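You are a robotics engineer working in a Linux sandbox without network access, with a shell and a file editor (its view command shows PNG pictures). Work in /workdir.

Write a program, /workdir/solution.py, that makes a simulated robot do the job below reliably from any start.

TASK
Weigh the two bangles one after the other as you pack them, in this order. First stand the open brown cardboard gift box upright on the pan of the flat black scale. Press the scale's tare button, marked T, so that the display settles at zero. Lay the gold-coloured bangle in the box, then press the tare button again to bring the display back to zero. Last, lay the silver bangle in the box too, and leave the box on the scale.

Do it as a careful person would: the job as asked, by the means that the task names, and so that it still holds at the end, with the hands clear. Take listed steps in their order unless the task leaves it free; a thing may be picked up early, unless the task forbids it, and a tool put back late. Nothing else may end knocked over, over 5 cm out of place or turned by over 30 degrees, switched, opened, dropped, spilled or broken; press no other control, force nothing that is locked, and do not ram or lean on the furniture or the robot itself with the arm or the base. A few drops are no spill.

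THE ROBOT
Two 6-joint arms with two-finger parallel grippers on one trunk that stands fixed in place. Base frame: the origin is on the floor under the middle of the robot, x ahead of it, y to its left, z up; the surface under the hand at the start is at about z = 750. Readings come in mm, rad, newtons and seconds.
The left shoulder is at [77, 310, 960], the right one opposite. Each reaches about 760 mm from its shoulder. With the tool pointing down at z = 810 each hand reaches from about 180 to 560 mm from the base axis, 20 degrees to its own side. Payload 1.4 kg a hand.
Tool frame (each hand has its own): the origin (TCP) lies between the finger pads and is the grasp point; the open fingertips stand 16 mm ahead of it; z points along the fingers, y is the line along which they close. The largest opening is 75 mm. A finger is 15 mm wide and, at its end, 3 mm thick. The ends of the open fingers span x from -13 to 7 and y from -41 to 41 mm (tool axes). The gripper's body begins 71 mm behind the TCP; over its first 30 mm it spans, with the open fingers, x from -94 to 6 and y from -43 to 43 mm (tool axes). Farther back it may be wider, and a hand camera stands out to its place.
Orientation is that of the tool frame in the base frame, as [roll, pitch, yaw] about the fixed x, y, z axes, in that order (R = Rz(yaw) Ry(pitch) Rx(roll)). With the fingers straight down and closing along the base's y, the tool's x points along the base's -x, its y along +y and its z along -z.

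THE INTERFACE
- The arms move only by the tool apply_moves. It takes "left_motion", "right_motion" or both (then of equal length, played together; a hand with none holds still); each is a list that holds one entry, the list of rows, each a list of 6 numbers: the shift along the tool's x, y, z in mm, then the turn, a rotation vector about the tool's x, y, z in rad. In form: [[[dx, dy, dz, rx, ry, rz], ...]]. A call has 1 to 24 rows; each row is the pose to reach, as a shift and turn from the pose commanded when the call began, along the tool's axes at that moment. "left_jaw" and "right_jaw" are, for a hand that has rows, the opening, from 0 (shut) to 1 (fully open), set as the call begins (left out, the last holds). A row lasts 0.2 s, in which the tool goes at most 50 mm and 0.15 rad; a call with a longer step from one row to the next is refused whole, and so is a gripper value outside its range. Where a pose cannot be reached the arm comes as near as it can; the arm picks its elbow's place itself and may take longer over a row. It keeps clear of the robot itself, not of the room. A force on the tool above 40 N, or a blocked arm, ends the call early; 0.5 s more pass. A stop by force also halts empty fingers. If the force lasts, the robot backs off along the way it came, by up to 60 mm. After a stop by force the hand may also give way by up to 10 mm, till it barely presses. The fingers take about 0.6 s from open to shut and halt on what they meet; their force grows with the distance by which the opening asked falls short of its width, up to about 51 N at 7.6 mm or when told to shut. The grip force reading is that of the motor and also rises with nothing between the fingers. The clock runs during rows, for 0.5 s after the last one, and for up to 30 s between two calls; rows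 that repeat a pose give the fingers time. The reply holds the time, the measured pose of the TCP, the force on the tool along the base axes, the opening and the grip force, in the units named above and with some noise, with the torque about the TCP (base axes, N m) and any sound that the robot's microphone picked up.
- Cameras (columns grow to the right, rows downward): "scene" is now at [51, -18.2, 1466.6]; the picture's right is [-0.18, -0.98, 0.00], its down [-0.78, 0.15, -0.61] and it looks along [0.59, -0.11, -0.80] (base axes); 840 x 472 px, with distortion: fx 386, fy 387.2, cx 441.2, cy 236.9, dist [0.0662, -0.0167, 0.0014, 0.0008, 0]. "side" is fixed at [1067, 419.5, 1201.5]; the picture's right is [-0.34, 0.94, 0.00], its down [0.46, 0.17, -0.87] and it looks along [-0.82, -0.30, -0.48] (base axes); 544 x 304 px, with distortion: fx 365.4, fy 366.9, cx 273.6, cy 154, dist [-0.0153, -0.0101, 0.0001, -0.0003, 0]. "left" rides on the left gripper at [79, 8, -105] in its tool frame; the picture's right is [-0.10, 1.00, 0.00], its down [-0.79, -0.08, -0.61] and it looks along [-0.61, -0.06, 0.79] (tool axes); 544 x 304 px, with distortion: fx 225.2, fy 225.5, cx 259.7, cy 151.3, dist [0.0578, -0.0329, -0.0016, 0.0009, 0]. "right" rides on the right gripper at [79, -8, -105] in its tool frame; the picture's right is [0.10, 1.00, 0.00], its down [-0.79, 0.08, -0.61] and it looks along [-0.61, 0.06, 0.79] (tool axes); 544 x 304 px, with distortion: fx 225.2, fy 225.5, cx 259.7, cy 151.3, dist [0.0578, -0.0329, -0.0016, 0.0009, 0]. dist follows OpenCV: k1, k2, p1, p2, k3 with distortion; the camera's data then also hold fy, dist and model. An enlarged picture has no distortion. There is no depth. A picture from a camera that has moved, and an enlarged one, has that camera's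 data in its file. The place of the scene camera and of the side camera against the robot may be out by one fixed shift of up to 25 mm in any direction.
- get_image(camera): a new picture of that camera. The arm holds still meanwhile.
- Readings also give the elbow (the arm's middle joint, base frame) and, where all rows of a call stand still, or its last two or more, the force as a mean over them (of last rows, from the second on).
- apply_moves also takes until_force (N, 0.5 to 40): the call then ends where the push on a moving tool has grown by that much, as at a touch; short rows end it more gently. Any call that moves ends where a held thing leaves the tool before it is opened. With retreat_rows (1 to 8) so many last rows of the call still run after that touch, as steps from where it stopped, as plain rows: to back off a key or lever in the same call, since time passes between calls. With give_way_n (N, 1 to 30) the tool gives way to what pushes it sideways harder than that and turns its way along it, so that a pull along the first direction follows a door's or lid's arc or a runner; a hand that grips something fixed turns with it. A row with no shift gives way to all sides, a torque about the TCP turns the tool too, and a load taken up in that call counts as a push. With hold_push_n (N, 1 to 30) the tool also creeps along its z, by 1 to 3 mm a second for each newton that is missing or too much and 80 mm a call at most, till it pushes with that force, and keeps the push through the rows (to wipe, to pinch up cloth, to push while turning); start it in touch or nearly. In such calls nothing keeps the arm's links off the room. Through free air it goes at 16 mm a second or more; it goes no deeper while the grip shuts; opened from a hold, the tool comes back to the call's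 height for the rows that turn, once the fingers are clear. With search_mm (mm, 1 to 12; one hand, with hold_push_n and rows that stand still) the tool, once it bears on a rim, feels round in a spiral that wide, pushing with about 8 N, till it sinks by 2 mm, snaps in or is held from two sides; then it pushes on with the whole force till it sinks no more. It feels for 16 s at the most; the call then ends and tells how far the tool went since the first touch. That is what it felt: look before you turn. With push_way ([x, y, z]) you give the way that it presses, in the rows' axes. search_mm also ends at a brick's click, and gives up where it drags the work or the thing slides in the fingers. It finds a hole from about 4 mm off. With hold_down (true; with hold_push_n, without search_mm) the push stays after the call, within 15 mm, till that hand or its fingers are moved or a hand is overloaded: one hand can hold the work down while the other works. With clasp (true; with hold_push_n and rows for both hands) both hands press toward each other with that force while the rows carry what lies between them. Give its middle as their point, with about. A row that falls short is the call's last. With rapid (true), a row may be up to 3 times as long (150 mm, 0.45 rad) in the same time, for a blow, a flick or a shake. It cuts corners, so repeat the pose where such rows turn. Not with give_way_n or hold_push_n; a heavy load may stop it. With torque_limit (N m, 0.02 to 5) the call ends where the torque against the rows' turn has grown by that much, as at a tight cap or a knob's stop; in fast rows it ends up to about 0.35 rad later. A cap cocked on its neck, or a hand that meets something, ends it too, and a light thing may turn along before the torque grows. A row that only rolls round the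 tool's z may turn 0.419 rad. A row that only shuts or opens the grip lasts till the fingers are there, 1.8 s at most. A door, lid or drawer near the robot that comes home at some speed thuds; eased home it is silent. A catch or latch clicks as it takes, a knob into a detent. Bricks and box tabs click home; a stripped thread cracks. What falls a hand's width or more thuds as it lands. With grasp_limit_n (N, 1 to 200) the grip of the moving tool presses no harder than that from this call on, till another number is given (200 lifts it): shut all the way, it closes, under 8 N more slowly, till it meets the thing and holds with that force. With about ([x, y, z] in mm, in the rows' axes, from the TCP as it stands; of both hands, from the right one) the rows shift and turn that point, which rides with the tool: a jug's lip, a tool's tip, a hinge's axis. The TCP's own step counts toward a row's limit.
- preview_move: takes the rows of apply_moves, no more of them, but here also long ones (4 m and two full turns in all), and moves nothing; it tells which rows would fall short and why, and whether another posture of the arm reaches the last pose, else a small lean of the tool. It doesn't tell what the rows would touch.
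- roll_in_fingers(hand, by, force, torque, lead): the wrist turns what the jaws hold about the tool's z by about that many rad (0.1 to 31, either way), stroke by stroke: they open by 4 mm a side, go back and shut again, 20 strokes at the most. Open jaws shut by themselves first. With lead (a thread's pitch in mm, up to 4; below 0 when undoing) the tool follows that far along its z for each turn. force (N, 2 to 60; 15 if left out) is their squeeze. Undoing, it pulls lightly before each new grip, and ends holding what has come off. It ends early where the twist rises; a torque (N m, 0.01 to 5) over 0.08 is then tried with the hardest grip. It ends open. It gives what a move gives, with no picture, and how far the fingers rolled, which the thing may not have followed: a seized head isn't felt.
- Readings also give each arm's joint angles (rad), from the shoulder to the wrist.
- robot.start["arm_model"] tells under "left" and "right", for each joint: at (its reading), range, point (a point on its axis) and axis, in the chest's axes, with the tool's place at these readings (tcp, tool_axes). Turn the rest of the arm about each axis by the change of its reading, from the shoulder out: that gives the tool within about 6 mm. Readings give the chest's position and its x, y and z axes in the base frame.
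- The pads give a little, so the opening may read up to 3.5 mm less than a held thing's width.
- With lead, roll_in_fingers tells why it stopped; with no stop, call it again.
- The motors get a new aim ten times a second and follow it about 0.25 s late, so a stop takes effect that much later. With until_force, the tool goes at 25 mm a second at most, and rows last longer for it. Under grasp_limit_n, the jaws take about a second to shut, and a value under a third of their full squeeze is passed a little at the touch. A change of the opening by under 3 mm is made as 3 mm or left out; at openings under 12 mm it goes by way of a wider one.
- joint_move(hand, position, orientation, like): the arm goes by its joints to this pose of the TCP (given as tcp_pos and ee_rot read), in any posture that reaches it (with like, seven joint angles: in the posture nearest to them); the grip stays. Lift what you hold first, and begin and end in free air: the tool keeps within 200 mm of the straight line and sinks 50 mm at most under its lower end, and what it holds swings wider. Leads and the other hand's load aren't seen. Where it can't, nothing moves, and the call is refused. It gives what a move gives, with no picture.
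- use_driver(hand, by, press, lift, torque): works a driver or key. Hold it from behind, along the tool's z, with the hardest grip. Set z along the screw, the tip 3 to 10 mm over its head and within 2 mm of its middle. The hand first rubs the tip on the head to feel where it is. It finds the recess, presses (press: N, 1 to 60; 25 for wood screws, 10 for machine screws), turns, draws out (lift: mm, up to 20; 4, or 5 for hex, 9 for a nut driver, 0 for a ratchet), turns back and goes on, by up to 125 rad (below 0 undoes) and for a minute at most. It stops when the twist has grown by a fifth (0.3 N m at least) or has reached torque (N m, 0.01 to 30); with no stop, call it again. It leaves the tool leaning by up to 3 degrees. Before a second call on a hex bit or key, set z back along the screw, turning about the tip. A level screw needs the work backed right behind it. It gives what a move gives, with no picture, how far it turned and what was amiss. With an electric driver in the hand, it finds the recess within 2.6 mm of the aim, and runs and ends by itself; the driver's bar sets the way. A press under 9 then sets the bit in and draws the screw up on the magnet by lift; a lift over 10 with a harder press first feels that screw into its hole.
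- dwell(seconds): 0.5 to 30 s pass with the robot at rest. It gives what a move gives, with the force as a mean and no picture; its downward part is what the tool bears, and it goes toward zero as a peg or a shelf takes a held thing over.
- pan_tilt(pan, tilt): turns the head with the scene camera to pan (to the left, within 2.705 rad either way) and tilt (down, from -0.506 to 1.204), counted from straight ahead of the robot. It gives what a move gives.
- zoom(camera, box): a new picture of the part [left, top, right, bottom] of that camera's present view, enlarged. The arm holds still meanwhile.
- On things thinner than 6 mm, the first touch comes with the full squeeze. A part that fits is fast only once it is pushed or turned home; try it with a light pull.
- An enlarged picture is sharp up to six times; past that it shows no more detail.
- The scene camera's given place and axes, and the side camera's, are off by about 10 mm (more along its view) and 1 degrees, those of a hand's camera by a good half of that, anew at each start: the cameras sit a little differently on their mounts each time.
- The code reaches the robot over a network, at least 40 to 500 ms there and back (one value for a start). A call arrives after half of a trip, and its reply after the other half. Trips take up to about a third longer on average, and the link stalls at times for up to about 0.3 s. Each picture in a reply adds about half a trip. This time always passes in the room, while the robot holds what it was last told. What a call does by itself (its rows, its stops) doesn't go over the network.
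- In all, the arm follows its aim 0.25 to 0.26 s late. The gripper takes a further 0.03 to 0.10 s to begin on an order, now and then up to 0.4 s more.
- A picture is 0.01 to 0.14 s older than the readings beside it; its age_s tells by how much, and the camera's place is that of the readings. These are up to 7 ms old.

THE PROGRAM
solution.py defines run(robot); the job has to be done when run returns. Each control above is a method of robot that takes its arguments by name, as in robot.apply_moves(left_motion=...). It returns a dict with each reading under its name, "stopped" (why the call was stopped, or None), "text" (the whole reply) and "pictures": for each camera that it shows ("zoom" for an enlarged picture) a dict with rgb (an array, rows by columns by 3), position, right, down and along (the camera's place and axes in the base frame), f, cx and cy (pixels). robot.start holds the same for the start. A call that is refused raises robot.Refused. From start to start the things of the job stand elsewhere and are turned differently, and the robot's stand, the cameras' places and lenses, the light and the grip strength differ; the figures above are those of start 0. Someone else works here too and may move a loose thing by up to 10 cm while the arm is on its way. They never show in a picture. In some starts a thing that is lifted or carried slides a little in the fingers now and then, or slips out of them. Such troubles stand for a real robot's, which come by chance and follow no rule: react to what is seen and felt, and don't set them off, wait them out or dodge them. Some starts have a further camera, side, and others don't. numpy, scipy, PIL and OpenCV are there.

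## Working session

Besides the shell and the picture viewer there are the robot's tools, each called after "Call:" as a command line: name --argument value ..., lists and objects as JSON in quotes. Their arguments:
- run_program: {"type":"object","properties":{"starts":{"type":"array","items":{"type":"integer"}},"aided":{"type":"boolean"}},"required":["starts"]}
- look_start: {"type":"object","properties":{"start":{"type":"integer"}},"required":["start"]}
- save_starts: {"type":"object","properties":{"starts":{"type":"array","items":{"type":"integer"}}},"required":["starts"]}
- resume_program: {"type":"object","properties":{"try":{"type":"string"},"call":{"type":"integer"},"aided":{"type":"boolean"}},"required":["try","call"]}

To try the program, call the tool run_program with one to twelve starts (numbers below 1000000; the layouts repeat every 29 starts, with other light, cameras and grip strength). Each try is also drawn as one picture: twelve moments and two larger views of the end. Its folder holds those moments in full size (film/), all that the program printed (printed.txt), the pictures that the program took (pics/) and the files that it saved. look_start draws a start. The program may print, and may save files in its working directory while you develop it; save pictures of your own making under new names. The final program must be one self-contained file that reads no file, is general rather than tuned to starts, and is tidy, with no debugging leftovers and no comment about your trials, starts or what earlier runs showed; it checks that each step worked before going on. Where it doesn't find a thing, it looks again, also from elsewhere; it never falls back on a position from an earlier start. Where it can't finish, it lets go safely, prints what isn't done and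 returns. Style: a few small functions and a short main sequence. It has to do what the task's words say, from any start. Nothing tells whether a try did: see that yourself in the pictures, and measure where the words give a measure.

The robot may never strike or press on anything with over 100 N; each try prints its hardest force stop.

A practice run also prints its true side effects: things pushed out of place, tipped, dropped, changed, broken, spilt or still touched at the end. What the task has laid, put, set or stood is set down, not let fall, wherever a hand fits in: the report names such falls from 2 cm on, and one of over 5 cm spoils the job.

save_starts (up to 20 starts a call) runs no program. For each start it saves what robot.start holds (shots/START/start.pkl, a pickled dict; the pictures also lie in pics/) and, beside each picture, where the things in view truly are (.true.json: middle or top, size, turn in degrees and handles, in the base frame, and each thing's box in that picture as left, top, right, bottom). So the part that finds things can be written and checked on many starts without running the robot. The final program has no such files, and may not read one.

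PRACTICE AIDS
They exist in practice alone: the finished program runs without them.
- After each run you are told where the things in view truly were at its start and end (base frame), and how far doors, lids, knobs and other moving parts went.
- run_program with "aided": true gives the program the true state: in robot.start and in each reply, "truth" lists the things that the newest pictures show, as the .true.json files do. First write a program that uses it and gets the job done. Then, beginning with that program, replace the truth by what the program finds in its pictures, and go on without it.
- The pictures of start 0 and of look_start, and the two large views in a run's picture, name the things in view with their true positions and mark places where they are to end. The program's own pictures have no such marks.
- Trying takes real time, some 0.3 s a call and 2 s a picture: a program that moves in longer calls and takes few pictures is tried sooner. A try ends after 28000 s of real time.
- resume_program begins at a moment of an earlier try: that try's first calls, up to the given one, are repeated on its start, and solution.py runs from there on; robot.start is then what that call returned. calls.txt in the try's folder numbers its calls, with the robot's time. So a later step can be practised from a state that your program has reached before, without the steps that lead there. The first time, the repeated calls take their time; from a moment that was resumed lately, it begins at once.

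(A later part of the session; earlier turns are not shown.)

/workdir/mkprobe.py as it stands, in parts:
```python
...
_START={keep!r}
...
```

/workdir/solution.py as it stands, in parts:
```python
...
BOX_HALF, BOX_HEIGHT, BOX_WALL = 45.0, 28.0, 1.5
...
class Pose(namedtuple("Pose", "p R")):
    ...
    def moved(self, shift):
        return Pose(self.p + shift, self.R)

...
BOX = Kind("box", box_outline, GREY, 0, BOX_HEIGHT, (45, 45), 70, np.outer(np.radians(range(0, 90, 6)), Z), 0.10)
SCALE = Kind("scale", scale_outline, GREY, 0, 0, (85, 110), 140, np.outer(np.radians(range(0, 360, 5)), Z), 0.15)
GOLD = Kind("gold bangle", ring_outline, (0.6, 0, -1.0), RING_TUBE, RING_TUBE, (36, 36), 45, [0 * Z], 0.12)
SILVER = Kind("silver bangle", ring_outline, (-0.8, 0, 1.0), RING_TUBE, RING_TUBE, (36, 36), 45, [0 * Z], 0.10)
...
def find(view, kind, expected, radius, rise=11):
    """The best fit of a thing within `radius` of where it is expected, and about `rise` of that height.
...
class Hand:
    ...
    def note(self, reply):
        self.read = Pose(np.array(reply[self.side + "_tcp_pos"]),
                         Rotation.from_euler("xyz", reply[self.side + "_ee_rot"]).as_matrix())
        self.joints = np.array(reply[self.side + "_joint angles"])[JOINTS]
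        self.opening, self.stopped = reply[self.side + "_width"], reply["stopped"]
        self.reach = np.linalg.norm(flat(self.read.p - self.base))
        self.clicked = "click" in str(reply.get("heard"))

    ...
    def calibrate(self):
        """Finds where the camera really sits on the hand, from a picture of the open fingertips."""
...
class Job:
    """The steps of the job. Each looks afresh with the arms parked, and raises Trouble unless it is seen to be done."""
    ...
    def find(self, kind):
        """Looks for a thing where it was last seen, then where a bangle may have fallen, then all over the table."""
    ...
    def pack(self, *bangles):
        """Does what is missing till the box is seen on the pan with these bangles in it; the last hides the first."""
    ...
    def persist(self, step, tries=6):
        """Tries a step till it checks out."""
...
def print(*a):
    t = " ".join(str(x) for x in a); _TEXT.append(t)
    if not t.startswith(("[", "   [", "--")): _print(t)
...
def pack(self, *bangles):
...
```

```bash
cd /workdir && cat src/30_arm.py src/40_plan.py
```

```text
# ---------------------------------------------------------------- arms and cameras

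JOINTS = [0, 1, 3, 4, 5, 6]
HAND_HULL = np.array([[x, y, z] for x in (-94, 6) for y in (-46, 46) for z in (-71, -110)]
                     + [[x, y, z] for x in (62, 100) for y in (-25, 25) for z in (-88, -128)], float)
SHELF_FRONT, SHELF_TOP = 165.0, 915.0


def pointing(facing, pitch=0.0, roll=0.0):
    """Fingers down with the camera looking along `facing`; pitch leans them that way, roll toward the tool's y."""
    return rot(facing * Z) @ rot(roll * X) @ rot(-pitch * Y) @ DOWN


def enlarged(robot, name, picture, camera, points):
    """An enlarged picture of the part of a camera's view that holds these points."""
    q = camera.inverse()(points)
    at = picture["f"] * q[:, :2] / np.maximum(q[:, 2:], 20) + [picture["cx"], picture["cy"]]
    frame = np.array(picture["rgb"].shape[1::-1], float)
    low, high = np.clip(at.min(axis=0), 0, frame), np.clip(at.max(axis=0), 0, frame)
    size = frame * np.clip(np.max((high - low) / frame), 1 / 6, 1)
    corner = np.clip((low + high - size) / 2, 0, frame - size)
    return robot.zoom(camera=name, box=[int(v) for v in np.r_[corner, corner + size]])["pictures"]["zoom"]


def backed(tool, distance):
    return tool @ upright(-distance * Z)


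def between(start, goal, stride, turning):
    """Poses on the straight way to the goal, at most `stride` mm and `turning` rad apart."""
    turn = rotvec(goal.R @ start.R.T)
    n = int(max(np.linalg.norm(goal.p - start.p) / stride, np.linalg.norm(turn) / turning)) + 1
    return [Pose(start.p + (goal.p - start.p) * k / n, rot(turn * k / n) @ start.R) for k in range(1, n + 1)]


def apart(a, b):
    """How far two poses are from each other, in mm; a degree counts as one."""
    return max(np.linalg.norm(a.p - b.p), np.degrees(np.linalg.norm(rotvec(a.R.T @ b.R))))


class Hand:
    """One arm with its gripper and camera.

    `lean` is the turn from the orientation that is read to the true one, as last seen against something level.
    `grasp` is the tool's pose in the frame of the thing that it holds, as last seen.
    `misses` lists the ways in which it has failed at the present step, so that others get their turn.
    """

    def __init__(self, robot, side):
        self.robot, self.side = robot, side
        model, chest = robot.start["arm_model"][side], np.array(robot.start["chest position"])
        self.zero, self.limits = np.array(model["at"])[JOINTS], np.array(model["range"])[JOINTS]
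        self.points, self.axes = np.array(model["point"])[JOINTS] + chest, unit(np.array(model["axis"])[JOINTS])
        self.home = Pose(model["tcp"] + chest, Rotation.from_matrix(np.transpose(model["tool_axes"])).as_matrix())
        self.base, self.lean = flat(self.points[0]), np.eye(3)
        self.note(robot.start)
        self.command = self.read
        self.picture = robot.start["pictures"][side]
        self.mount = self.pose.inverse() @ camera_pose(self.picture)
        self.calibrated, self.grasp, self.misses = False, None, []

    def note(self, reply):
        self.read = Pose(np.array(reply[self.side + "_tcp_pos"]),
                         Rotation.from_euler("xyz", reply[self.side + "_ee_rot"]).as_matrix())
        self.joints = np.array(reply[self.side + "_joint angles"])[JOINTS]
        self.opening, self.stopped = reply[self.side + "_width"], reply["stopped"]
        self.reach = np.linalg.norm(flat(self.read.p - self.base))
        self.clicked = "click" in str(reply.get("heard"))

    @property
    def pose(self):
        return Pose(self.read.p, self.lean @ self.read.R)

    def forward(self, q):
        """Tool places, orientations and Jacobians for rows of joint angles."""
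        R, t, axes, points = np.tile(np.eye(3), (len(q), 1, 1)), np.zeros((len(q), 3)), [], []
        for axis, point, angle in zip(self.axes, self.points, (q - self.zero).T):
            axes.append(R @ axis)
            points.append(R @ point + t)
            R = R @ Rotation.from_rotvec(np.outer(angle, axis)).as_matrix()
            t = points[-1] - R @ point
        p, axes = R @ self.home.p + t, np.stack(axes, axis=1)
        swing = np.cross(axes, p[:, None] - np.stack(points, axis=1))
        return p, R @ self.home.R, np.concatenate([swing, 200 * axes], axis=2)

    def solve(self, poses):
        """Joint angles that come nearest to these poses, and by how many mm they miss."""
        p, R = np.array([pose.p for pose in poses]), self.lean.T @ np.array([pose.R for pose in poses])
        bearing = np.arctan2(*(p - self.base).T[1::-1])
        twist = (bearing - np.arctan2(R[:, 1, 1], R[:, 0, 1]) + 1.5 * np.pi) % (2 * np.pi) - np.pi
        q = np.tile([0, 0.7, 1.3, 0.9, np.pi / 2, 0], (len(p), 1))
        q[:, 0], q[:, 5] = bearing * self.axes[0, 2], twist * self.axes[0, 2]
        for _ in range(25):
            q = np.clip(q, self.limits[:, 0] + 0.03, self.limits[:, 1] - 0.03)
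            q[:, 2] = np.maximum(q[:, 2], 0.45)
            at, turned, slopes = self.forward(q)
            miss = np.c_[p - at, 200 * rotvec(R @ turned.transpose(0, 2, 1))]
            damped = slopes @ slopes.transpose(0, 2, 1) + 30 * np.eye(6)
            change = np.linalg.solve(damped, slopes @ miss[..., None])[..., 0]
            solved, q = q, q + change / np.maximum(1, np.abs(change).max(axis=1, keepdims=True) / 0.4)
        return solved, np.linalg.norm(miss, axis=1)

    def strain(self, poses):
        """A cost for each pose: 0 if easy, more near the arm's limits, infinite if out of reach or in the way."""
        q, miss = self.solve(poses)
        room = np.minimum(q - self.limits[:, 0], self.limits[:, 1] - q)[:, [0, 1, 3, 4, 5]].min(axis=1)
        hull = np.array([pose(HAND_HULL) for pose in poses])
        shelf = np.maximum(hull[..., 0] - SHELF_FRONT, hull[..., 2] - SHELF_TOP).min(axis=1)
        table = hull[..., 2].min(axis=1) - TABLE_Z - SCALE_HEIGHT
        cost = (np.interp(q[:, 2], [0.45, 0.7, 0.85], [40, 6, 0]) + 60 * np.maximum(0, 0.25 - room)
                + 0.5 * np.maximum(0, 40 - shelf) + np.maximum(0, 20 - table))
        return np.where((miss < 1) & (room > 0.1) & (shelf > 0) & (table > -12), cost, np.inf)

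    def within_reach(self, poses):
        """The poses, drawn in toward the shoulder where they lie a little too far out, and their joint angles."""
        for _ in range(15):
            q, miss = self.solve(poses)
            if miss.max() < 1:
                return poses, q
            poses = [pose.moved(4 * far * unit(flat(self.base - pose.p))) for pose, far in zip(poses, miss >= 1)]
        raise Trouble(f"the {self.side} arm can't reach that far")

    def commands(self, poses, q):
        """What to command for the tool to come to these poses: each joint is led by the play that friction gives it."""
        slopes, band = self.forward(q)[2], np.radians([0.2, self.reach / 540, 0.48, 0.3, 0.3, 0.25])
        gap = np.r_[self.command.p - self.read.p, 200 * rotvec(self.command.R @ self.read.R.T)]
        lead, commands = np.clip(np.linalg.lstsq(slopes[0].T, gap, rcond=None)[0], -band, band), []
        for pose, change, slope in zip(poses, np.diff(q, axis=0), slopes[1:]):
            lead = np.clip(lead + 10 * change, -band, band)
            shift, turn = np.split(lead @ slope, 2)
            commands.append(Pose(pose.p + shift, rot(turn / 200) @ self.lean.T @ pose.R))
        return commands

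    def play(self, poses, opening=None, free=False, **options):
        """Runs through the poses, a row each. What a `free` move misses its end by is allowed for from then on."""
        (_, *poses), q = self.within_reach([self.pose] + poses)
        commands, last = [], self.command
        for command in self.commands(poses, q):
            commands += between(last, command, 45, 0.14)
            last = command
        if opening is not None:
            options[self.side + "_jaw"] = opening / FULL_OPENING
        while commands:
            part, commands = commands[:24], commands[24:]
            rows = [np.r_[step.p, rotvec(step.R)].tolist() for step in (self.command.inverse() @ pose for pose in part)]
            self.note(self.robot.apply_moves(**{self.side + "_motion": [rows]}, **options))
            self.command = self.read if self.stopped else part[-1]
            if self.stopped:
                raise Trouble(f"the {self.side} arm was stopped: {self.stopped}")
        if free:
            astray = apart(self.pose, poses[-1]) > 12
            self.command = self.read if astray else self.command.moved(0.4 * (self.pose.p - poses[-1].p))

    def go(self, goal, stride=20.0):
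        """A straight move with `stride` mm to a row."""
        self.play(between(self.pose, goal, stride, 0.08))

    def touch_down(self, goal, push=3.0):
        """Lowers the tool through the goal, from 8 mm above it step by step, till it presses with about `push` N,
        touches something short of the goal, or hears a click. Returns how far above the goal that was."""
        softness, step = (self.reach / 370) ** 2, np.clip(self.reach / 60, 3, 5)
        for aimed in np.arange(8, -28 - push * softness, -step):
            before = self.pose.p[2] - goal.p[2]
            self.go(goal.moved(aimed * Z), stride=8)
            height = self.pose.p[2] - goal.p[2]
            give = 2.5 + softness * (push if height < 5 else 3)
            if self.clicked or (height - aimed > give and before - height < step / 2):
                break
        return height

    def grip(self, opening, rows=3, **options):
        self.play([self.pose] * rows, opening, **options)

    def release(self, opening):
        """Opens the fingers and draws them straight back."""
        self.grip(max(opening, self.opening), rows=5)
        self.go(backed(self.pose, 45), stride=8)
        self.go(backed(self.pose, 35))

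    def route(self, goal):
        """Poses along the way that the joints take to the goal, with the height changing evenly."""
        share = np.linspace(0, 1, 200)
        p, R, _ = self.forward(self.joints + np.outer(share, self.within_reach([goal])[1][0] - self.joints))
        p += np.outer(1 - share, self.read.p - p[0])
        p[:, 2] = np.linspace(p[0, 2], p[-1, 2], len(p))
        return [Pose(place, self.lean @ turned) for place, turned in zip(p, R)]

    def follow(self, route, stride=35.0, **options):
        """Plays a finely drawn route in rows of about `stride` mm, easing in and out."""
        length = np.cumsum([0] + [max(np.linalg.norm(b.p - a.p), 380 * np.linalg.norm(rotvec(a.R.T @ b.R)))
                                  for a, b in zip(route, route[1:])])
        n = int(1.2 * length[-1] / stride) + 1
        share = np.arange(1, n + 1) / n
        marks = (share - 0.2 * np.sin(2 * np.pi * share) / (2 * np.pi)) * length[-1]
        self.play([route[k] for k in np.minimum(np.searchsorted(length, marks), len(route) - 1)], free=True, **options)

    def travel(self, goal, **options):
        """Takes the empty hand to a pose, well above the things on the way."""
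        route = self.route(goal)
        places = np.array([pose.p for pose in route])
        away = np.minimum(*(np.linalg.norm(flat(places - end), axis=1) for end in places[[0, -1]]))
        lift = np.clip(TABLE_Z + 130 - places[:, 2], 0, 0.7 * away)
        self.follow([pose.moved(up * Z) for pose, up in zip(route, lift)], **options)

    def rise(self, height):
        if height - self.pose.p[2] > 3:
            self.go(self.pose.moved((height - self.pose.p[2]) * Z), stride=12)

    def park(self):
        """Folds the arm away to its own side, out of the head camera's view."""
        bearing = 1.7 * np.sign(self.base[1])
        goal = Pose(self.base + rot(bearing * Z) @ X * 380 + (TABLE_Z + 250) * Z, pointing(bearing, 0.2))
        if np.linalg.norm(goal.p - self.pose.p) > 30:
            self.rise(TABLE_Z + 100)
            self.travel(goal, opening=FULL_OPENING)

    def calibrate(self):
        """Finds where the camera really sits on the hand, from a picture of the open fingertips."""
        if self.calibrated:
            return
        rows = finger_outline(None)
        around = np.vstack([rows[:, :3] + 14 * way for way in (X, -X, Y, -Y)])
        view = View(enlarged(self.robot, self.side, self.picture, self.mount, around), self.mount)
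        fit = max((refine(view, FINGERS, upright(depth * self.mount.R[:, 2]), (10, 10, 8, 5, 5, 3, 3, 2, 1.5, 1, 1),
                          (4, 4, 6, 0.01, 0.01, 0.01)) for depth in (0, -12, 12)), key=merit)
        if fit.match > 0.8:
            self.mount, self.calibrated = fit.pose.inverse() @ self.mount, True

    def view(self, points):
        camera = self.pose @ self.mount
        view = View(enlarged(self.robot, self.side, self.picture, camera, points), camera)
        for solid in finger_solids(self.opening):
            view.blank(self.pose(solid))
        return view

    def level(self, pose):
        """Takes a thing that was just seen to be level, and corrects `lean` by it."""
        turn = levelling(pose.R[:, 2])
        if np.linalg.norm(rotvec(turn @ self.lean)) > 0.14:
            return pose
        self.lean = turn @ self.lean
        return pose.turned(turn, self.pose.p)

    def see(self, kind, expected, radius=50, hidden=()):
        """The pose of a thing within `radius` of where it is expected, or None."""
        view = self.view(disc(expected.p + kind.level * Z, kind.size + radius))
        for solid in hidden:
            view.blank(solid)
        fit = find(view, kind, expected, radius)
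        return self.level(fit.pose) if believable(fit) else None


class Head:
    """The scene camera, levelled and set to the table's height whenever it sees the scale well."""

    def __init__(self, robot):
        self.robot, self.picture = robot, robot.start["pictures"]["scene"]
        self.lean, self.shift, self.aim = np.eye(3), np.zeros(3), None

    def turn(self, pan, tilt):
        if self.aim != (pan, tilt):
            self.robot.pan_tilt(pan=float(pan), tilt=float(tilt))
            self.aim = (pan, tilt)
        height, width = self.picture["rgb"].shape[:2]
        picture = self.robot.zoom(camera="scene", box=[0, 0, width, height])["pictures"]["zoom"]
        self.read = camera_pose(picture)
        return View(picture, self.camera)

    @property
    def camera(self):
        return Pose(self.read.p + self.shift, self.read.R @ self.lean)

    def view(self, points):
        return View(enlarged(self.robot, "scene", self.picture, self.camera, points), self.camera)

    def level(self, scale):
        turn = levelling(scale.R[:, 2])
        scale = scale.turned(turn, self.camera.p)
        shift = (TABLE_Z + SCALE_HEIGHT - scale.p[2]) * Z
        self.lean, self.shift = self.read.R.T @ turn @ self.camera.R, self.shift + shift
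        return scale.moved(shift)

    def see(self, kind, expected, radius):
        """The pose of a thing within `radius` of where it is expected, or None."""
        view = self.view(disc(expected.p + kind.level * Z, kind.size + radius))
        fit = find(view, kind, expected, radius, rise=11 if self.shift.any() else 41)
        if kind is SCALE and fit.match > 0.85:
            return self.level(fit.pose)
        return fit.pose if believable(fit) else None

    def search(self, kind, heights):
        """Looks over the table for a thing, turning the head to other sides if need be."""
        for aim in ((0.2, 0.95), (0.8, 1.05), (-0.5, 1.05)):
            view = self.turn(*aim)
            leads = [(merit(refine(view, kind, start)), start) for z in heights
                     for start in candidates(view, kind, np.array([480.0, 150.0, z]), 620, kind.turns, 8)]
            for promise, start in sorted(leads, key=lambda lead: -lead[0])[:6]:
                pose = self.see(kind, start, 40 if kind is SCALE else 25) if promise > 0.25 else None
                if pose is not None:
                    return pose
        raise Trouble(f"the {kind.name} is nowhere to be seen")


# ---------------------------------------------------------------- grasps and where to set things down

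# side: the thing's middle lies toward the tool's +y (1) or -y (-1); pitch: the fingers' lean along the wall they pinch.
Hold = namedtuple("Hold", "side pitch")
BOX_HOLDS = [Hold(side, np.radians(pitch)) for side in (1, -1) for pitch in range(0, 40, 5)]
RING_HOLDS = [Hold(1, 0), Hold(-1, 0)]
PINCH_OPENING, PACKING_OPENING = 24.0, 13.0

# A pose for the tool with its cost, and the pose of the thing that it takes or sets down there.
Option = namedtuple("Option", "cost tool thing")


def pinch(kind, hold, facing=0.0, roll=0.0):
    """The tool's pose in a thing's frame when the fingers straddle its wall; a roll leans them toward its middle."""
    R = pointing(0, hold.pitch, hold.side * roll)
    if kind is BOX:
        low = (PINCH_OPENING / 2 + 3) * np.sin(roll) + 6 * np.sin(hold.pitch)
        tip = np.array([0, -hold.side * (BOX_HALF - BOX_WALL / 2 - 8 * np.tan(roll)), low + max(3, 8 - 12 * roll)])
    else:
        tip = np.array([0, -hold.side * RING_RADIUS, 0])
    return upright(0 * Z, facing) @ Pose(tip - R @ TIP, R)


def tipped(thing, grasp, degrees):
    """The tool's pose that brings what it holds to `thing`, but with the far side still raised by so many degrees."""
    tool = thing @ grasp
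    return tool.turned(rot(np.cross(unit(flat(thing.p - tool(TIP))), Z) * np.radians(degrees)), tool(TIP))


def cheapest(hand, options, turning=0.0):
    """The best option with the arm's strain added, and `turning` for each degree that the hand would have to turn."""
    turns = rotvec(np.array([option.tool.R for option in options]) @ hand.pose.R.T)
    costs = (hand.strain([option.tool for option in options]) + [option.cost for option in options]
             + turning * np.degrees(np.linalg.norm(turns, axis=1)))
    return options[np.argmin(costs)]._replace(cost=costs.min())


def choose(hand, options, firmness=0):
    """The best option from where the hand is; the firmer, the more it keeps to the hand's present turn."""
    option = cheapest(hand, options, turning=0.1 + firmness)
    if option.cost == np.inf:
        raise Trouble(f"it is out of the {hand.side} arm's reach")
    return option


def box_picks(box, hold):
    """Ways to pinch one of the box's four walls; they favour upright fingers."""
    return [Option(0.3 * roll + 3 * (roll > 0), box @ pinch(BOX, hold, wall * np.pi / 2, np.radians(roll)), box)
            for wall in range(4) for roll in range(0, 55, 5)]


def box_settings(scale, grasp, packer):
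    """Ways to stand the box on the pan; they favour a corner toward the arm that is to pack it."""
    toward = flat(packer.base - scale(PAN))
    stretch = np.clip((np.linalg.norm(toward) - 480) / 60, 0, 1)
    options = []
    for yaw in np.radians(np.arange(0, 360, 7.5)):
        box = upright(scale(PAN) + 6 * stretch * unit(toward), yaw)
        skew = np.degrees(abs((yaw - heading(toward)) % (np.pi / 2) - np.pi / 4))
        options += [Option(0.3 * stretch * skew + 0.8 * degrees, tipped(box, grasp, degrees), box)
                    for degrees in (0, 5, 10, 15)]
    return options


def gap(points, kind, pose):
    """How far the nearest of these points is from a thing, or well above it."""
    at = pose.inverse()(points)
    beside = (np.abs(at[:, :2]) - kind.half).max(axis=1)
    return np.maximum(beside, 3 * (at[:, 2] - kind.level)).min()


def ring_picks(ring, hold, others):
    """Ways round a bangle; they favour upright fingers, its lowest part, and room from the `others` (kind, pose)."""
    options = []
    for facing in np.radians(np.arange(0, 360, 10)):
        tool = upright(ring.p) @ pinch(GOLD, hold, facing)
        spoke = tool(TIP) - ring.p
        sloping = RING_RADIUS * unit(spoke - (spoke @ ring.R[:, 2]) / ring.R[2, 2] * Z)
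        tool = tool.moved(sloping - spoke)
        finger = tool([[x, -hold.side * 18, z] for x, z in ((7, 16), (-5, 16), (-18, 0), (-45, -25))])
        room = min([gap(finger, kind, pose) for kind, pose in others] + [40])
        raised = sloping[2] + RING_RADIUS * np.sin(ring.tilt())
        cost = 0.5 * (40 - max(room, 0)) + 2 * max(0, raised - 5)
        options += [Option(cost + 3 * degrees, tipped(ring, ring.inverse() @ tool, degrees), ring)
                    for degrees in (0, 10)]
    return options


def ring_settings(box, grasp):
    """Ways to lay a bangle in the box; it lies a little off the middle, to leave room for the outer finger."""
    options = []
    for yaw in np.radians(np.arange(0, 360, 10)):
        for degrees in range(0, 21, 4):
            ring = upright(BOX_WALL * Z, yaw)
            finger = tipped(ring, grasp, degrees)([[x, y, -10] for x in (7, -28) for y in (-10, 10)])
            both = np.vstack([finger, disc(ring.p, RING_RADIUS + RING_TUBE)])[:, :2]
            shift = np.clip(-(both.min(axis=0) + both.max(axis=0)) / 2, -4, 4)
            ring = box @ ring.moved(np.r_[shift, 0])
            cost = 1.5 * (np.ptp(both, axis=0).max() - 78) + 0.4 * degrees
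            options.append(Option(cost, tipped(ring, grasp, degrees), ring))
    return options


def presses(scale):
    """Ways to set the shut fingertips on the tare button."""
    leans = [(0, 0)] + [lean for degrees in (10, 20) for lean in ((degrees, 0), (0, degrees), (0, -degrees))]
    return [Option(pitch + abs(roll), Pose(scale(BUTTON) - R @ TIP, R), scale)
            for facing in range(0, 360, 15) for pitch, roll in leans
            for R in [pointing(*np.radians([facing, pitch, roll]))]]


def plan_transfer(hands, kind, picks, settings):
    """The hand and hold for which both the pick and the setting down are easiest."""
    plans = [(cheapest(hand, picks(hold)).cost + cheapest(hand, settings(pinch(kind, hold))).cost + 8 * hold.pitch
              + 6 * len(hand.misses) + 5 * hand.misses.count(hold), hand, hold)
             for hand in hands for hold in (BOX_HOLDS if kind is BOX else RING_HOLDS)]
    cost, hand, hold = min(plans, key=lambda plan: plan[0])
    if cost == np.inf:
        raise Trouble(f"the {kind.name} is out of reach")
    return hand, hold
```

```bash
cd /workdir && cat p2.py mkprobe.py inject4.py inject.py inject2.py debug.py chk.py; ls runs | tail -12; tail -40 runs/042_start226/printed.txt; tail -30 runs/042_start226/calls.txt
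```

```text
_START["pictures"]["scene"]["rgb"]=np.zeros((472,840,3),np.uint8)
def run(robot):
    now, robot.start = robot.start, _START
    job = Job(robot)
    for hand in job.hands:
        hand.note(now); hand.command = hand.read
    job.persist(job.survey)
    scale = job.places[SCALE.name]
    print("off pan", off_pan(job.places[BOX.name], scale))
    for hand in job.hands:
        try: print(press_tare(hand, scale))
        except Trouble as t: print("REFUSED TO PRESS", hand.side, t)
        job.park()
    hand = job.hands[1]
    _, tool, _ = line_up(hand, SCALE, scale, presses, 20, 0)
    print("blind press height", hand.touch_down(tool, push=28), hand.clicked, _LOG[-1][2]["right_force"])
    for step in (job.tare, lambda: job.pack(GOLD), job.tare, lambda: job.pack(SILVER), job.stand_box):
        print(job.persist(step))
import pickle,sys,glob,numpy as np
start,body=sys.argv[1],open(sys.argv[2]).read()
s=pickle.load(open(f'shots/{start}/start.pkl','rb'))
def plain(x):
    if isinstance(x,dict): return {k:plain(v) for k,v in x.items() if k!='rgb'}
    return x.tolist() if isinstance(x,np.ndarray) else x
keep={k:plain(v) for k,v in s.items() if k not in ('text','truth')}
src=''.join(open(f).read() for f in sorted(glob.glob('src/[0-9]*.py')))
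open('solution.py','w').write(src+f'''
_START={keep!r}
for _c in _START["pictures"]: _START["pictures"][_c]["rgb"]=np.zeros((304,544,3),np.uint8)
def resumed(robot, side):
    class R: start=_START
    hand=Hand(R, side); hand.robot=robot; hand.note(robot.start); hand.command=hand.read
    return hand
'''+body+open('debug.py').read())

# ================= recovery test: gold left on the rim till the silver step; the filled box set beside the pan's middle
_state = {"gold": 0, "box": 0}
_rng = None
_lower, _lies, _pack, _mb = lower, lies_in, Job.pack, Job.move_bangle
def lower(hand, kind, grasp, goal):
    if kind is GOLD and not _state["gold"]:
        _state["gold"] = 1
        out = unit(flat((goal @ grasp.inverse()).p - goal(TIP)))
        hand.go(hand.pose.moved(26 * out)); hand.go(goal.moved(26 * out + 4 * Z), stride=8)
        print("TEST gold on the rim, call", _CALL[0]); return 0
    return _lower(hand, kind, grasp, goal)
def lies_in(head, kind, box):
    return _lies(head, kind, box) or (kind is GOLD and _state["gold"] == 1)
def pack(self, *bangles):
    if len(bangles) == 2: _state["gold"] = 2
    _pack(self, *bangles)
    if len(bangles) == 2 and not _state["box"]:
        global PAN
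        _state["box"], keep = 1, PAN
        a = np.random.default_rng(int(abs(self.robot.start["right_tcp_pos"][0]) * 10)).uniform(0, 2 * np.pi)
        scale, box = self.find(SCALE), self.find(BOX)
        PAN = PAN + 40 * np.array([np.cos(a), np.sin(a), 0])
        try: self.move_box(scale, box, 2)
        finally: PAN = keep
        self.park(); print("TEST full box moved, call", _CALL[0])
        _pack(self, *bangles)
Job.pack = pack

# ================= recovery test: lets go of each thing once on its way
_dropped, _carry, _follow = set(), carry, Hand.follow
def carry(hand, kind, goal):
    if kind.name in _dropped: return _carry(hand, kind, goal)
    _dropped.add(kind.name)
    share = np.random.default_rng(int(abs(hand.robot.start["right_tcp_pos"][0]) * 10) + len(_dropped)).uniform(0.05, 1)
    def follow(self, route, **k):
        _follow(self, route[:max(2, int(share * len(route)))], **k)
        self.grip(14, rows=5); self.go(backed(self.pose, 3)); self.grip(0, rows=5)
        raise Trouble(f"TEST let go of the {kind.name} at {share:.2f}, width {self.opening}")
    Hand.follow = follow
    try: _carry(hand, kind, goal)
    finally: Hand.follow = _follow
# ================= recovery test: every first pinch ends as if stopped
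_grips, _grip = [0], Hand.grip
def grip(self, opening, rows=3, **o):
    _grip(self, opening, rows, **o)
    if "grasp_limit_n" in o:
        _grips[0] += 1
        if _grips[0] % 2: raise Trouble(f"TEST stop in the grip, width {self.opening}")
Hand.grip = grip


# ================= development logging (not part of the final program)
import pickle, time, traceback
np.set_printoptions(precision=1, suppress=True, linewidth=200)
_LOG, _N, _CALL = [], [0], [0]
_TEXT, _print = [], print
def print(*a):
    t = " ".join(str(x) for x in a); _TEXT.append(t)
    if not t.startswith(("[", "   [", "--")): _print(t)
_View_init = View.__init__
_VIEWS = []
def _init(self, picture, camera=None):
    _View_init(self, picture, camera); self.rgb = picture["rgb"]; self.pic = picture; self.fits = []; self.args = []; self.call = _CALL[0]
    _VIEWS.append(self)
View.__init__ = _init
_depth = [0]
def _wrapfit(fn):
    def inner(view, kind, *a, **k):
        _depth[0] += 1; t = time.process_time()
        try: fit = fn(view, kind, *a, **k)
        finally: _depth[0] -= 1
        if _depth[0] == 0:
            view.fits.append((kind.name, tuple(fit.pose), fit.match, fit.seen)); view.args.append((fn.__name__, tuple(a[0]), a[1:]))
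            if fn.__name__ != 'refine' or (len(view.fits) < 2 and fit.match > .25):
                print(f"   [{view.call}] {fn.__name__} {kind.name} m{fit.match:.2f} s{fit.seen:.2f} p{fit.pose.p} d{fit.pose.p - a[0].p} yaw{np.degrees(heading(fit.pose.R[:, 0])):.0f} tilt{np.degrees(fit.pose.tilt()):.1f} cpu{time.process_time() - t:.1f}")
        return fit
    return inner
refine, find, find_leaning = _wrapfit(refine), _wrapfit(find), _wrapfit(find_leaning)
_play = Hand.play
def _logplay(self, poses, opening=None, **o):
    try: _play(self, poses, opening, **o)
    finally:
        g = poses[-1]
        print(f"[{_CALL[0]}] {self.side[0]} n{len(poses)} to{g.p} err{self.pose.p - g.p} ang{np.degrees(rotvec(self.pose.R @ g.R.T))} w{self.opening} {'CLICK' if self.clicked else ''} { {k: v for k, v in o.items() if k != 'free'} or ''} {self.stopped or ''}")
Hand.play = _logplay
def _named(name):
    fn = globals()[name]
    def inner(*a, **k):
        print("--", name, *[x.name for x in a if isinstance(x, Kind)][:1], *[x for x in a if isinstance(x, Hold)])
        return fn(*a, **k)
    globals()[name] = inner
for _n in ("straddle", "put", "put_back", "leave_box", "transfer", "lower"):
    if _n in globals(): _named(_n)
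_sz, _ri = shows_zero, lies_in
def shows_zero(view, scale):
    z = _sz(view, scale); print(f"   [{view.call}] zero {z}")
    if not z: print("ZERO?", z, view.call)
    return z
def lies_in(eye, kind, box):
    z = _ri(eye, kind, box); n, p, m, s = _VIEWS[-1].fits[-1]; i = box.inverse() @ Pose(*p)
    print("inside" if m > .45 and (not z or m < .65) else "   [] inside", type(eye).__name__, n, z, f"m{m:.2f}", i.p, "tilt", round(np.degrees(i.tilt()), 1), "call", _CALL[0])
    return z
_gs = grasp_seen
def grasp_seen(hand, kind):
    grasp = hand.grasp; g = _gs(hand, kind); d = grasp.inverse() @ g; a = np.degrees(rotvec(d.R))
    print(f"   [{_CALL[0]}] held shift", (g.inverse() .p - grasp.inverse().p), "turn", a, "OLD" if g is grasp else "")
    if np.abs(a).max() > 12: print("SWUNG", kind.name, a, "call", _CALL[0])
    return g
class _Robot:
    def __init__(s, r): s._r = r; s.start = r.start; s.Refused = r.Refused
    def __getattr__(s, n):
        def call(**k):
            r = getattr(s._r, n)(**k); _CALL[0] += 1
            _LOG.append((_CALL[0], n, {a: b for a, b in r.items() if a != "pictures"}))
            if r.get("heard") and r.get("heard") != "click": print("   SOUND", r.get("heard"), "call", _CALL[0])
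            if r.get("stopped"): print("   STOP", r.get("stopped"), "call", _CALL[0])
            return r
        return call
_run = run
def run(robot):
    try: _run(_Robot(robot))
    except Exception as e: print('CRASH', repr(e), [f.lineno for f in traceback.extract_tb(e.__traceback__)])
    finally:
        out = []
        open("debug.txt", "w").write("\n".join(_TEXT))
        for v in _VIEWS:
            pic = {k: x for k, x in v.pic.items() if k != "rgb"}
            out.append(dict(call=v.call, png=cv2.imencode(".png", v.rgb)[1], pic=pic, camera=tuple(v.camera), fits=v.fits, args=v.args, mask=cv2.imencode(".png", np.isnan(v.logs[..., 0]).astype(np.uint8))[1]))
        pickle.dump((out, _LOG), open("log.pkl", "wb"))
import sys,glob,json,cv2,numpy as np
from mont import mont
ims=[];lab=[]
for run in sorted(glob.glob(f'runs/{sys.argv[1]}_start*')):
    calls=[l.split()[3] for l in open(run+'/calls.txt') if l.split() and l.split()[0].isdigit()]
    pics=sorted(glob.glob(run+'/pics/*_zoom.png')); z=[i for i,c in enumerate(calls) if c=='zoom']
    assert len(z)==len(pics),(run,len(z),len(pics))
    head=[(i,p) for i,p in zip(z,pics) if json.load(open(p[:-3]+'json'))['position'][2]>1300]
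    picks=[[p for i,p in head if i>d][0] for d,c in enumerate(calls) if c=='dwell']
    if len(picks)!=2: print(run,'presses',len(picks))
    for p,t in zip([picks[0],picks[-1],head[-2][1]],('tare 1','tare 2','end')):
        im=cv2.imread(p); h,w=im.shape[:2]; im=im[int(.06*h):int(.94*h),int(w/2-.5*h):int(w/2+.5*h)]
        ims.append(cv2.resize(im,(270,238),interpolation=cv2.INTER_AREA)); lab.append(run.split('start')[1]+' '+t)
mont(ims,'v/s.png',cols=6,labels=lab)
041_start126
041_start141
041_start245
042_start120
042_start136
042_start148
042_start167
042_start226
042_start245
043_start226
043_start23
043_start52
ZERO? None 58
TEST gold on the rim, call 89
inside Head gold bangle False m0.77 [ 5.  16.1 16. ] tilt 24.8 call 134
inside Head gold bangle False m0.71 [ 6.1 16.3 14.8] tilt 24.7 call 137
ZERO? None 149
inside Head gold bangle False m0.74 [16.3 -6.3 14.4] tilt 24.8 call 160
Setback: the gold bangle is out of reach
inside Head gold bangle False m0.74 [16.1 -5.1 15.9] tilt 24.4 call 166
Setback: the gold bangle is out of reach
inside Head gold bangle False m0.75 [16.4 -6.3 14.3] tilt 24.1 call 171
Setback: the gold bangle is out of reach
inside Head gold bangle False m0.76 [16.2 -4.8 16. ] tilt 23.8 call 176
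Setback: the gold bangle is out of reach
inside Head gold bangle False m0.70 [16.3 -7.2 13.3] tilt 25.0 call 181
Setback: the gold bangle is out of reach
inside Head gold bangle False m0.73 [16.3 -6.3 14.4] tilt 24.9 call 186
Setback: the gold bangle is out of reach
Not done: lay the silver bangle in the box
158 278.1 s zoom
159 280.0 s zoom
160 281.6 s zoom
161 283.2 s zoom
162 284.4 s zoom
163 286.4 s zoom
164 286.8 s zoom
165 288.9 s zoom
166 290.4 s zoom
167 292.0 s zoom
168 294.0 s zoom
169 294.4 s zoom
170 296.5 s zoom
171 298.0 s zoom
172 299.7 s zoom
173 301.7 s zoom
174 302.1 s zoom
175 304.3 s zoom
176 305.9 s zoom
177 307.6 s zoom
178 309.6 s zoom
179 310.0 s zoom
180 312.2 s zoom
181 313.9 s zoom
182 315.7 s zoom
183 317.8 s zoom
184 318.2 s zoom
185 320.4 s zoom
186 322.0 s zoom
187 323.7 s zoom
```

```bash
cd /workdir && cp -r src src_v7 && cat > p3.py <<'EOF'
_START["pictures"]["scene"]["rgb"]=np.zeros((472,840,3),np.uint8)
def run(robot):
    now, robot.start = robot.start, _START
    job = Job(robot)
    for hand in job.hands:
        hand.note(now); hand.command = hand.read
        hand.calibrate()
    job.find(SCALE); box = job.find(BOX); job.find(SILVER)
    job.places[GOLD.name] = box.moved(BOX_WALL * Z)
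    print(job.persist(lambda: job.pack(GOLD, SILVER)))
EOF
ls shots | tr '\n' ' '; ls shots/226 2>/dev/null; python3 mkprobe.py 226 p3.py; python3 -m py_compile solution.py; sed -n 150,162p runs/042_start226/calls.txt
```

```text
0 1 10 11 12 13 14 15 16 17 18 19 2 20 21 22 226 229 23 24 245 25 258 26 27 28 29 3 30 31 32 33 34 35 36 37 38 39 4 5 6 7 8 9 pics
start.pkl
150 264.5 s zoom
151 265.8 s apply_moves
152 271.4 s apply_moves
153 274.6 s apply_moves
154 274.8 s zoom
155 275.2 s zoom
156 277.3 s zoom
157 277.7 s zoom
158 278.1 s zoom
159 280.0 s zoom
160 281.6 s zoom
161 283.2 s zoom
162 284.4 s zoom
```

Call:
resume_program --try "042_start226" --call 157

```text
start 226: the program ran to its end; ended at 461 s after 107 calls; force stops 0; side effects: none; picture: runs/044_start226/film.png
truly, at the start (base frame, mm): gift box middle [776.0, 183.0, 764.0], turned -162.0 degrees; kitchen scale pan top [585.0, -20.0, 768.0], turned -135.0 degrees; kitchen scale tare button middle [473.0, 15.0, 769.0], slid to -0.0 (shut 0.0, open 2.0); brass bangle middle [357.0, -88.0, 752.0], turned -96.0 degrees; gift box top [776.0, 183.0, 751.0], turned -162.0 degrees; silver bangle middle [441.0, -237.0, 752.0], turned -64.0 degrees; kitchen scale middle [573.0, -7.0, 759.0], turned -135.0 degrees; pliers middle [630.0, -259.0, 758.0], turned -65.0 degrees; teaspoon middle [523.0, -382.0, 757.0], turned -50.0 degrees
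truly, at the end (base frame, mm): gift box middle [591.0, -19.0, 782.0], turned 168.0 degrees; kitchen scale pan top [585.0, -20.0, 768.0], turned -135.0 degrees; kitchen scale tare button middle [473.0, 15.0, 769.0], slid to -0.0 (shut 0.0, open 2.0); brass bangle middle [601.0, -13.0, 772.0], turned -87.0 degrees; gift box top [591.0, -19.0, 769.0], turned 168.0 degrees; silver bangle middle [590.0, -15.0, 777.0], turned -58.0 degrees
truly, parts that move: kitchen scale tare button slides from 0 (shut) to 2 (open) mm: -0 at the start, -0 to 1.8 on the way, -0 at the end; bead organiser lid turns from 0 (shut) to 110 (open) degrees: -0 at the start, -0 to -0 on the way, -0 at the end; top right bead cabinet drawer slides from 0 (shut) to 125 (open) mm: 0 at the start, 0 to 0 on the way, 0 at the end; middle right bead cabinet drawer slides from 0 (shut) to 125 (open) mm: 0 at the start, 0 to 0 on the way, 0 at the end; middle third bead cabinet drawer slides from 0 (shut) to 125 (open) mm: 0 at the start, 0 to 0 on the way, 0 at the end; middle second bead cabinet drawer slides from 0 (shut) to 125 (open) mm: 0 at the start, 0 to 0 on the way, 0 at the end
inside Head gold bangle False m0.74 [16.1 -5.  16.1] tilt 24.8 call 13
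Setback: the fingers don't get down to the gold bangle
inside Head gold bangle False m0.70 [16.3 -7.1 13.5] tilt 25.1 call 35
SWUNG gold bangle [  4.2 -18.5  -2.4] call 52
True
```

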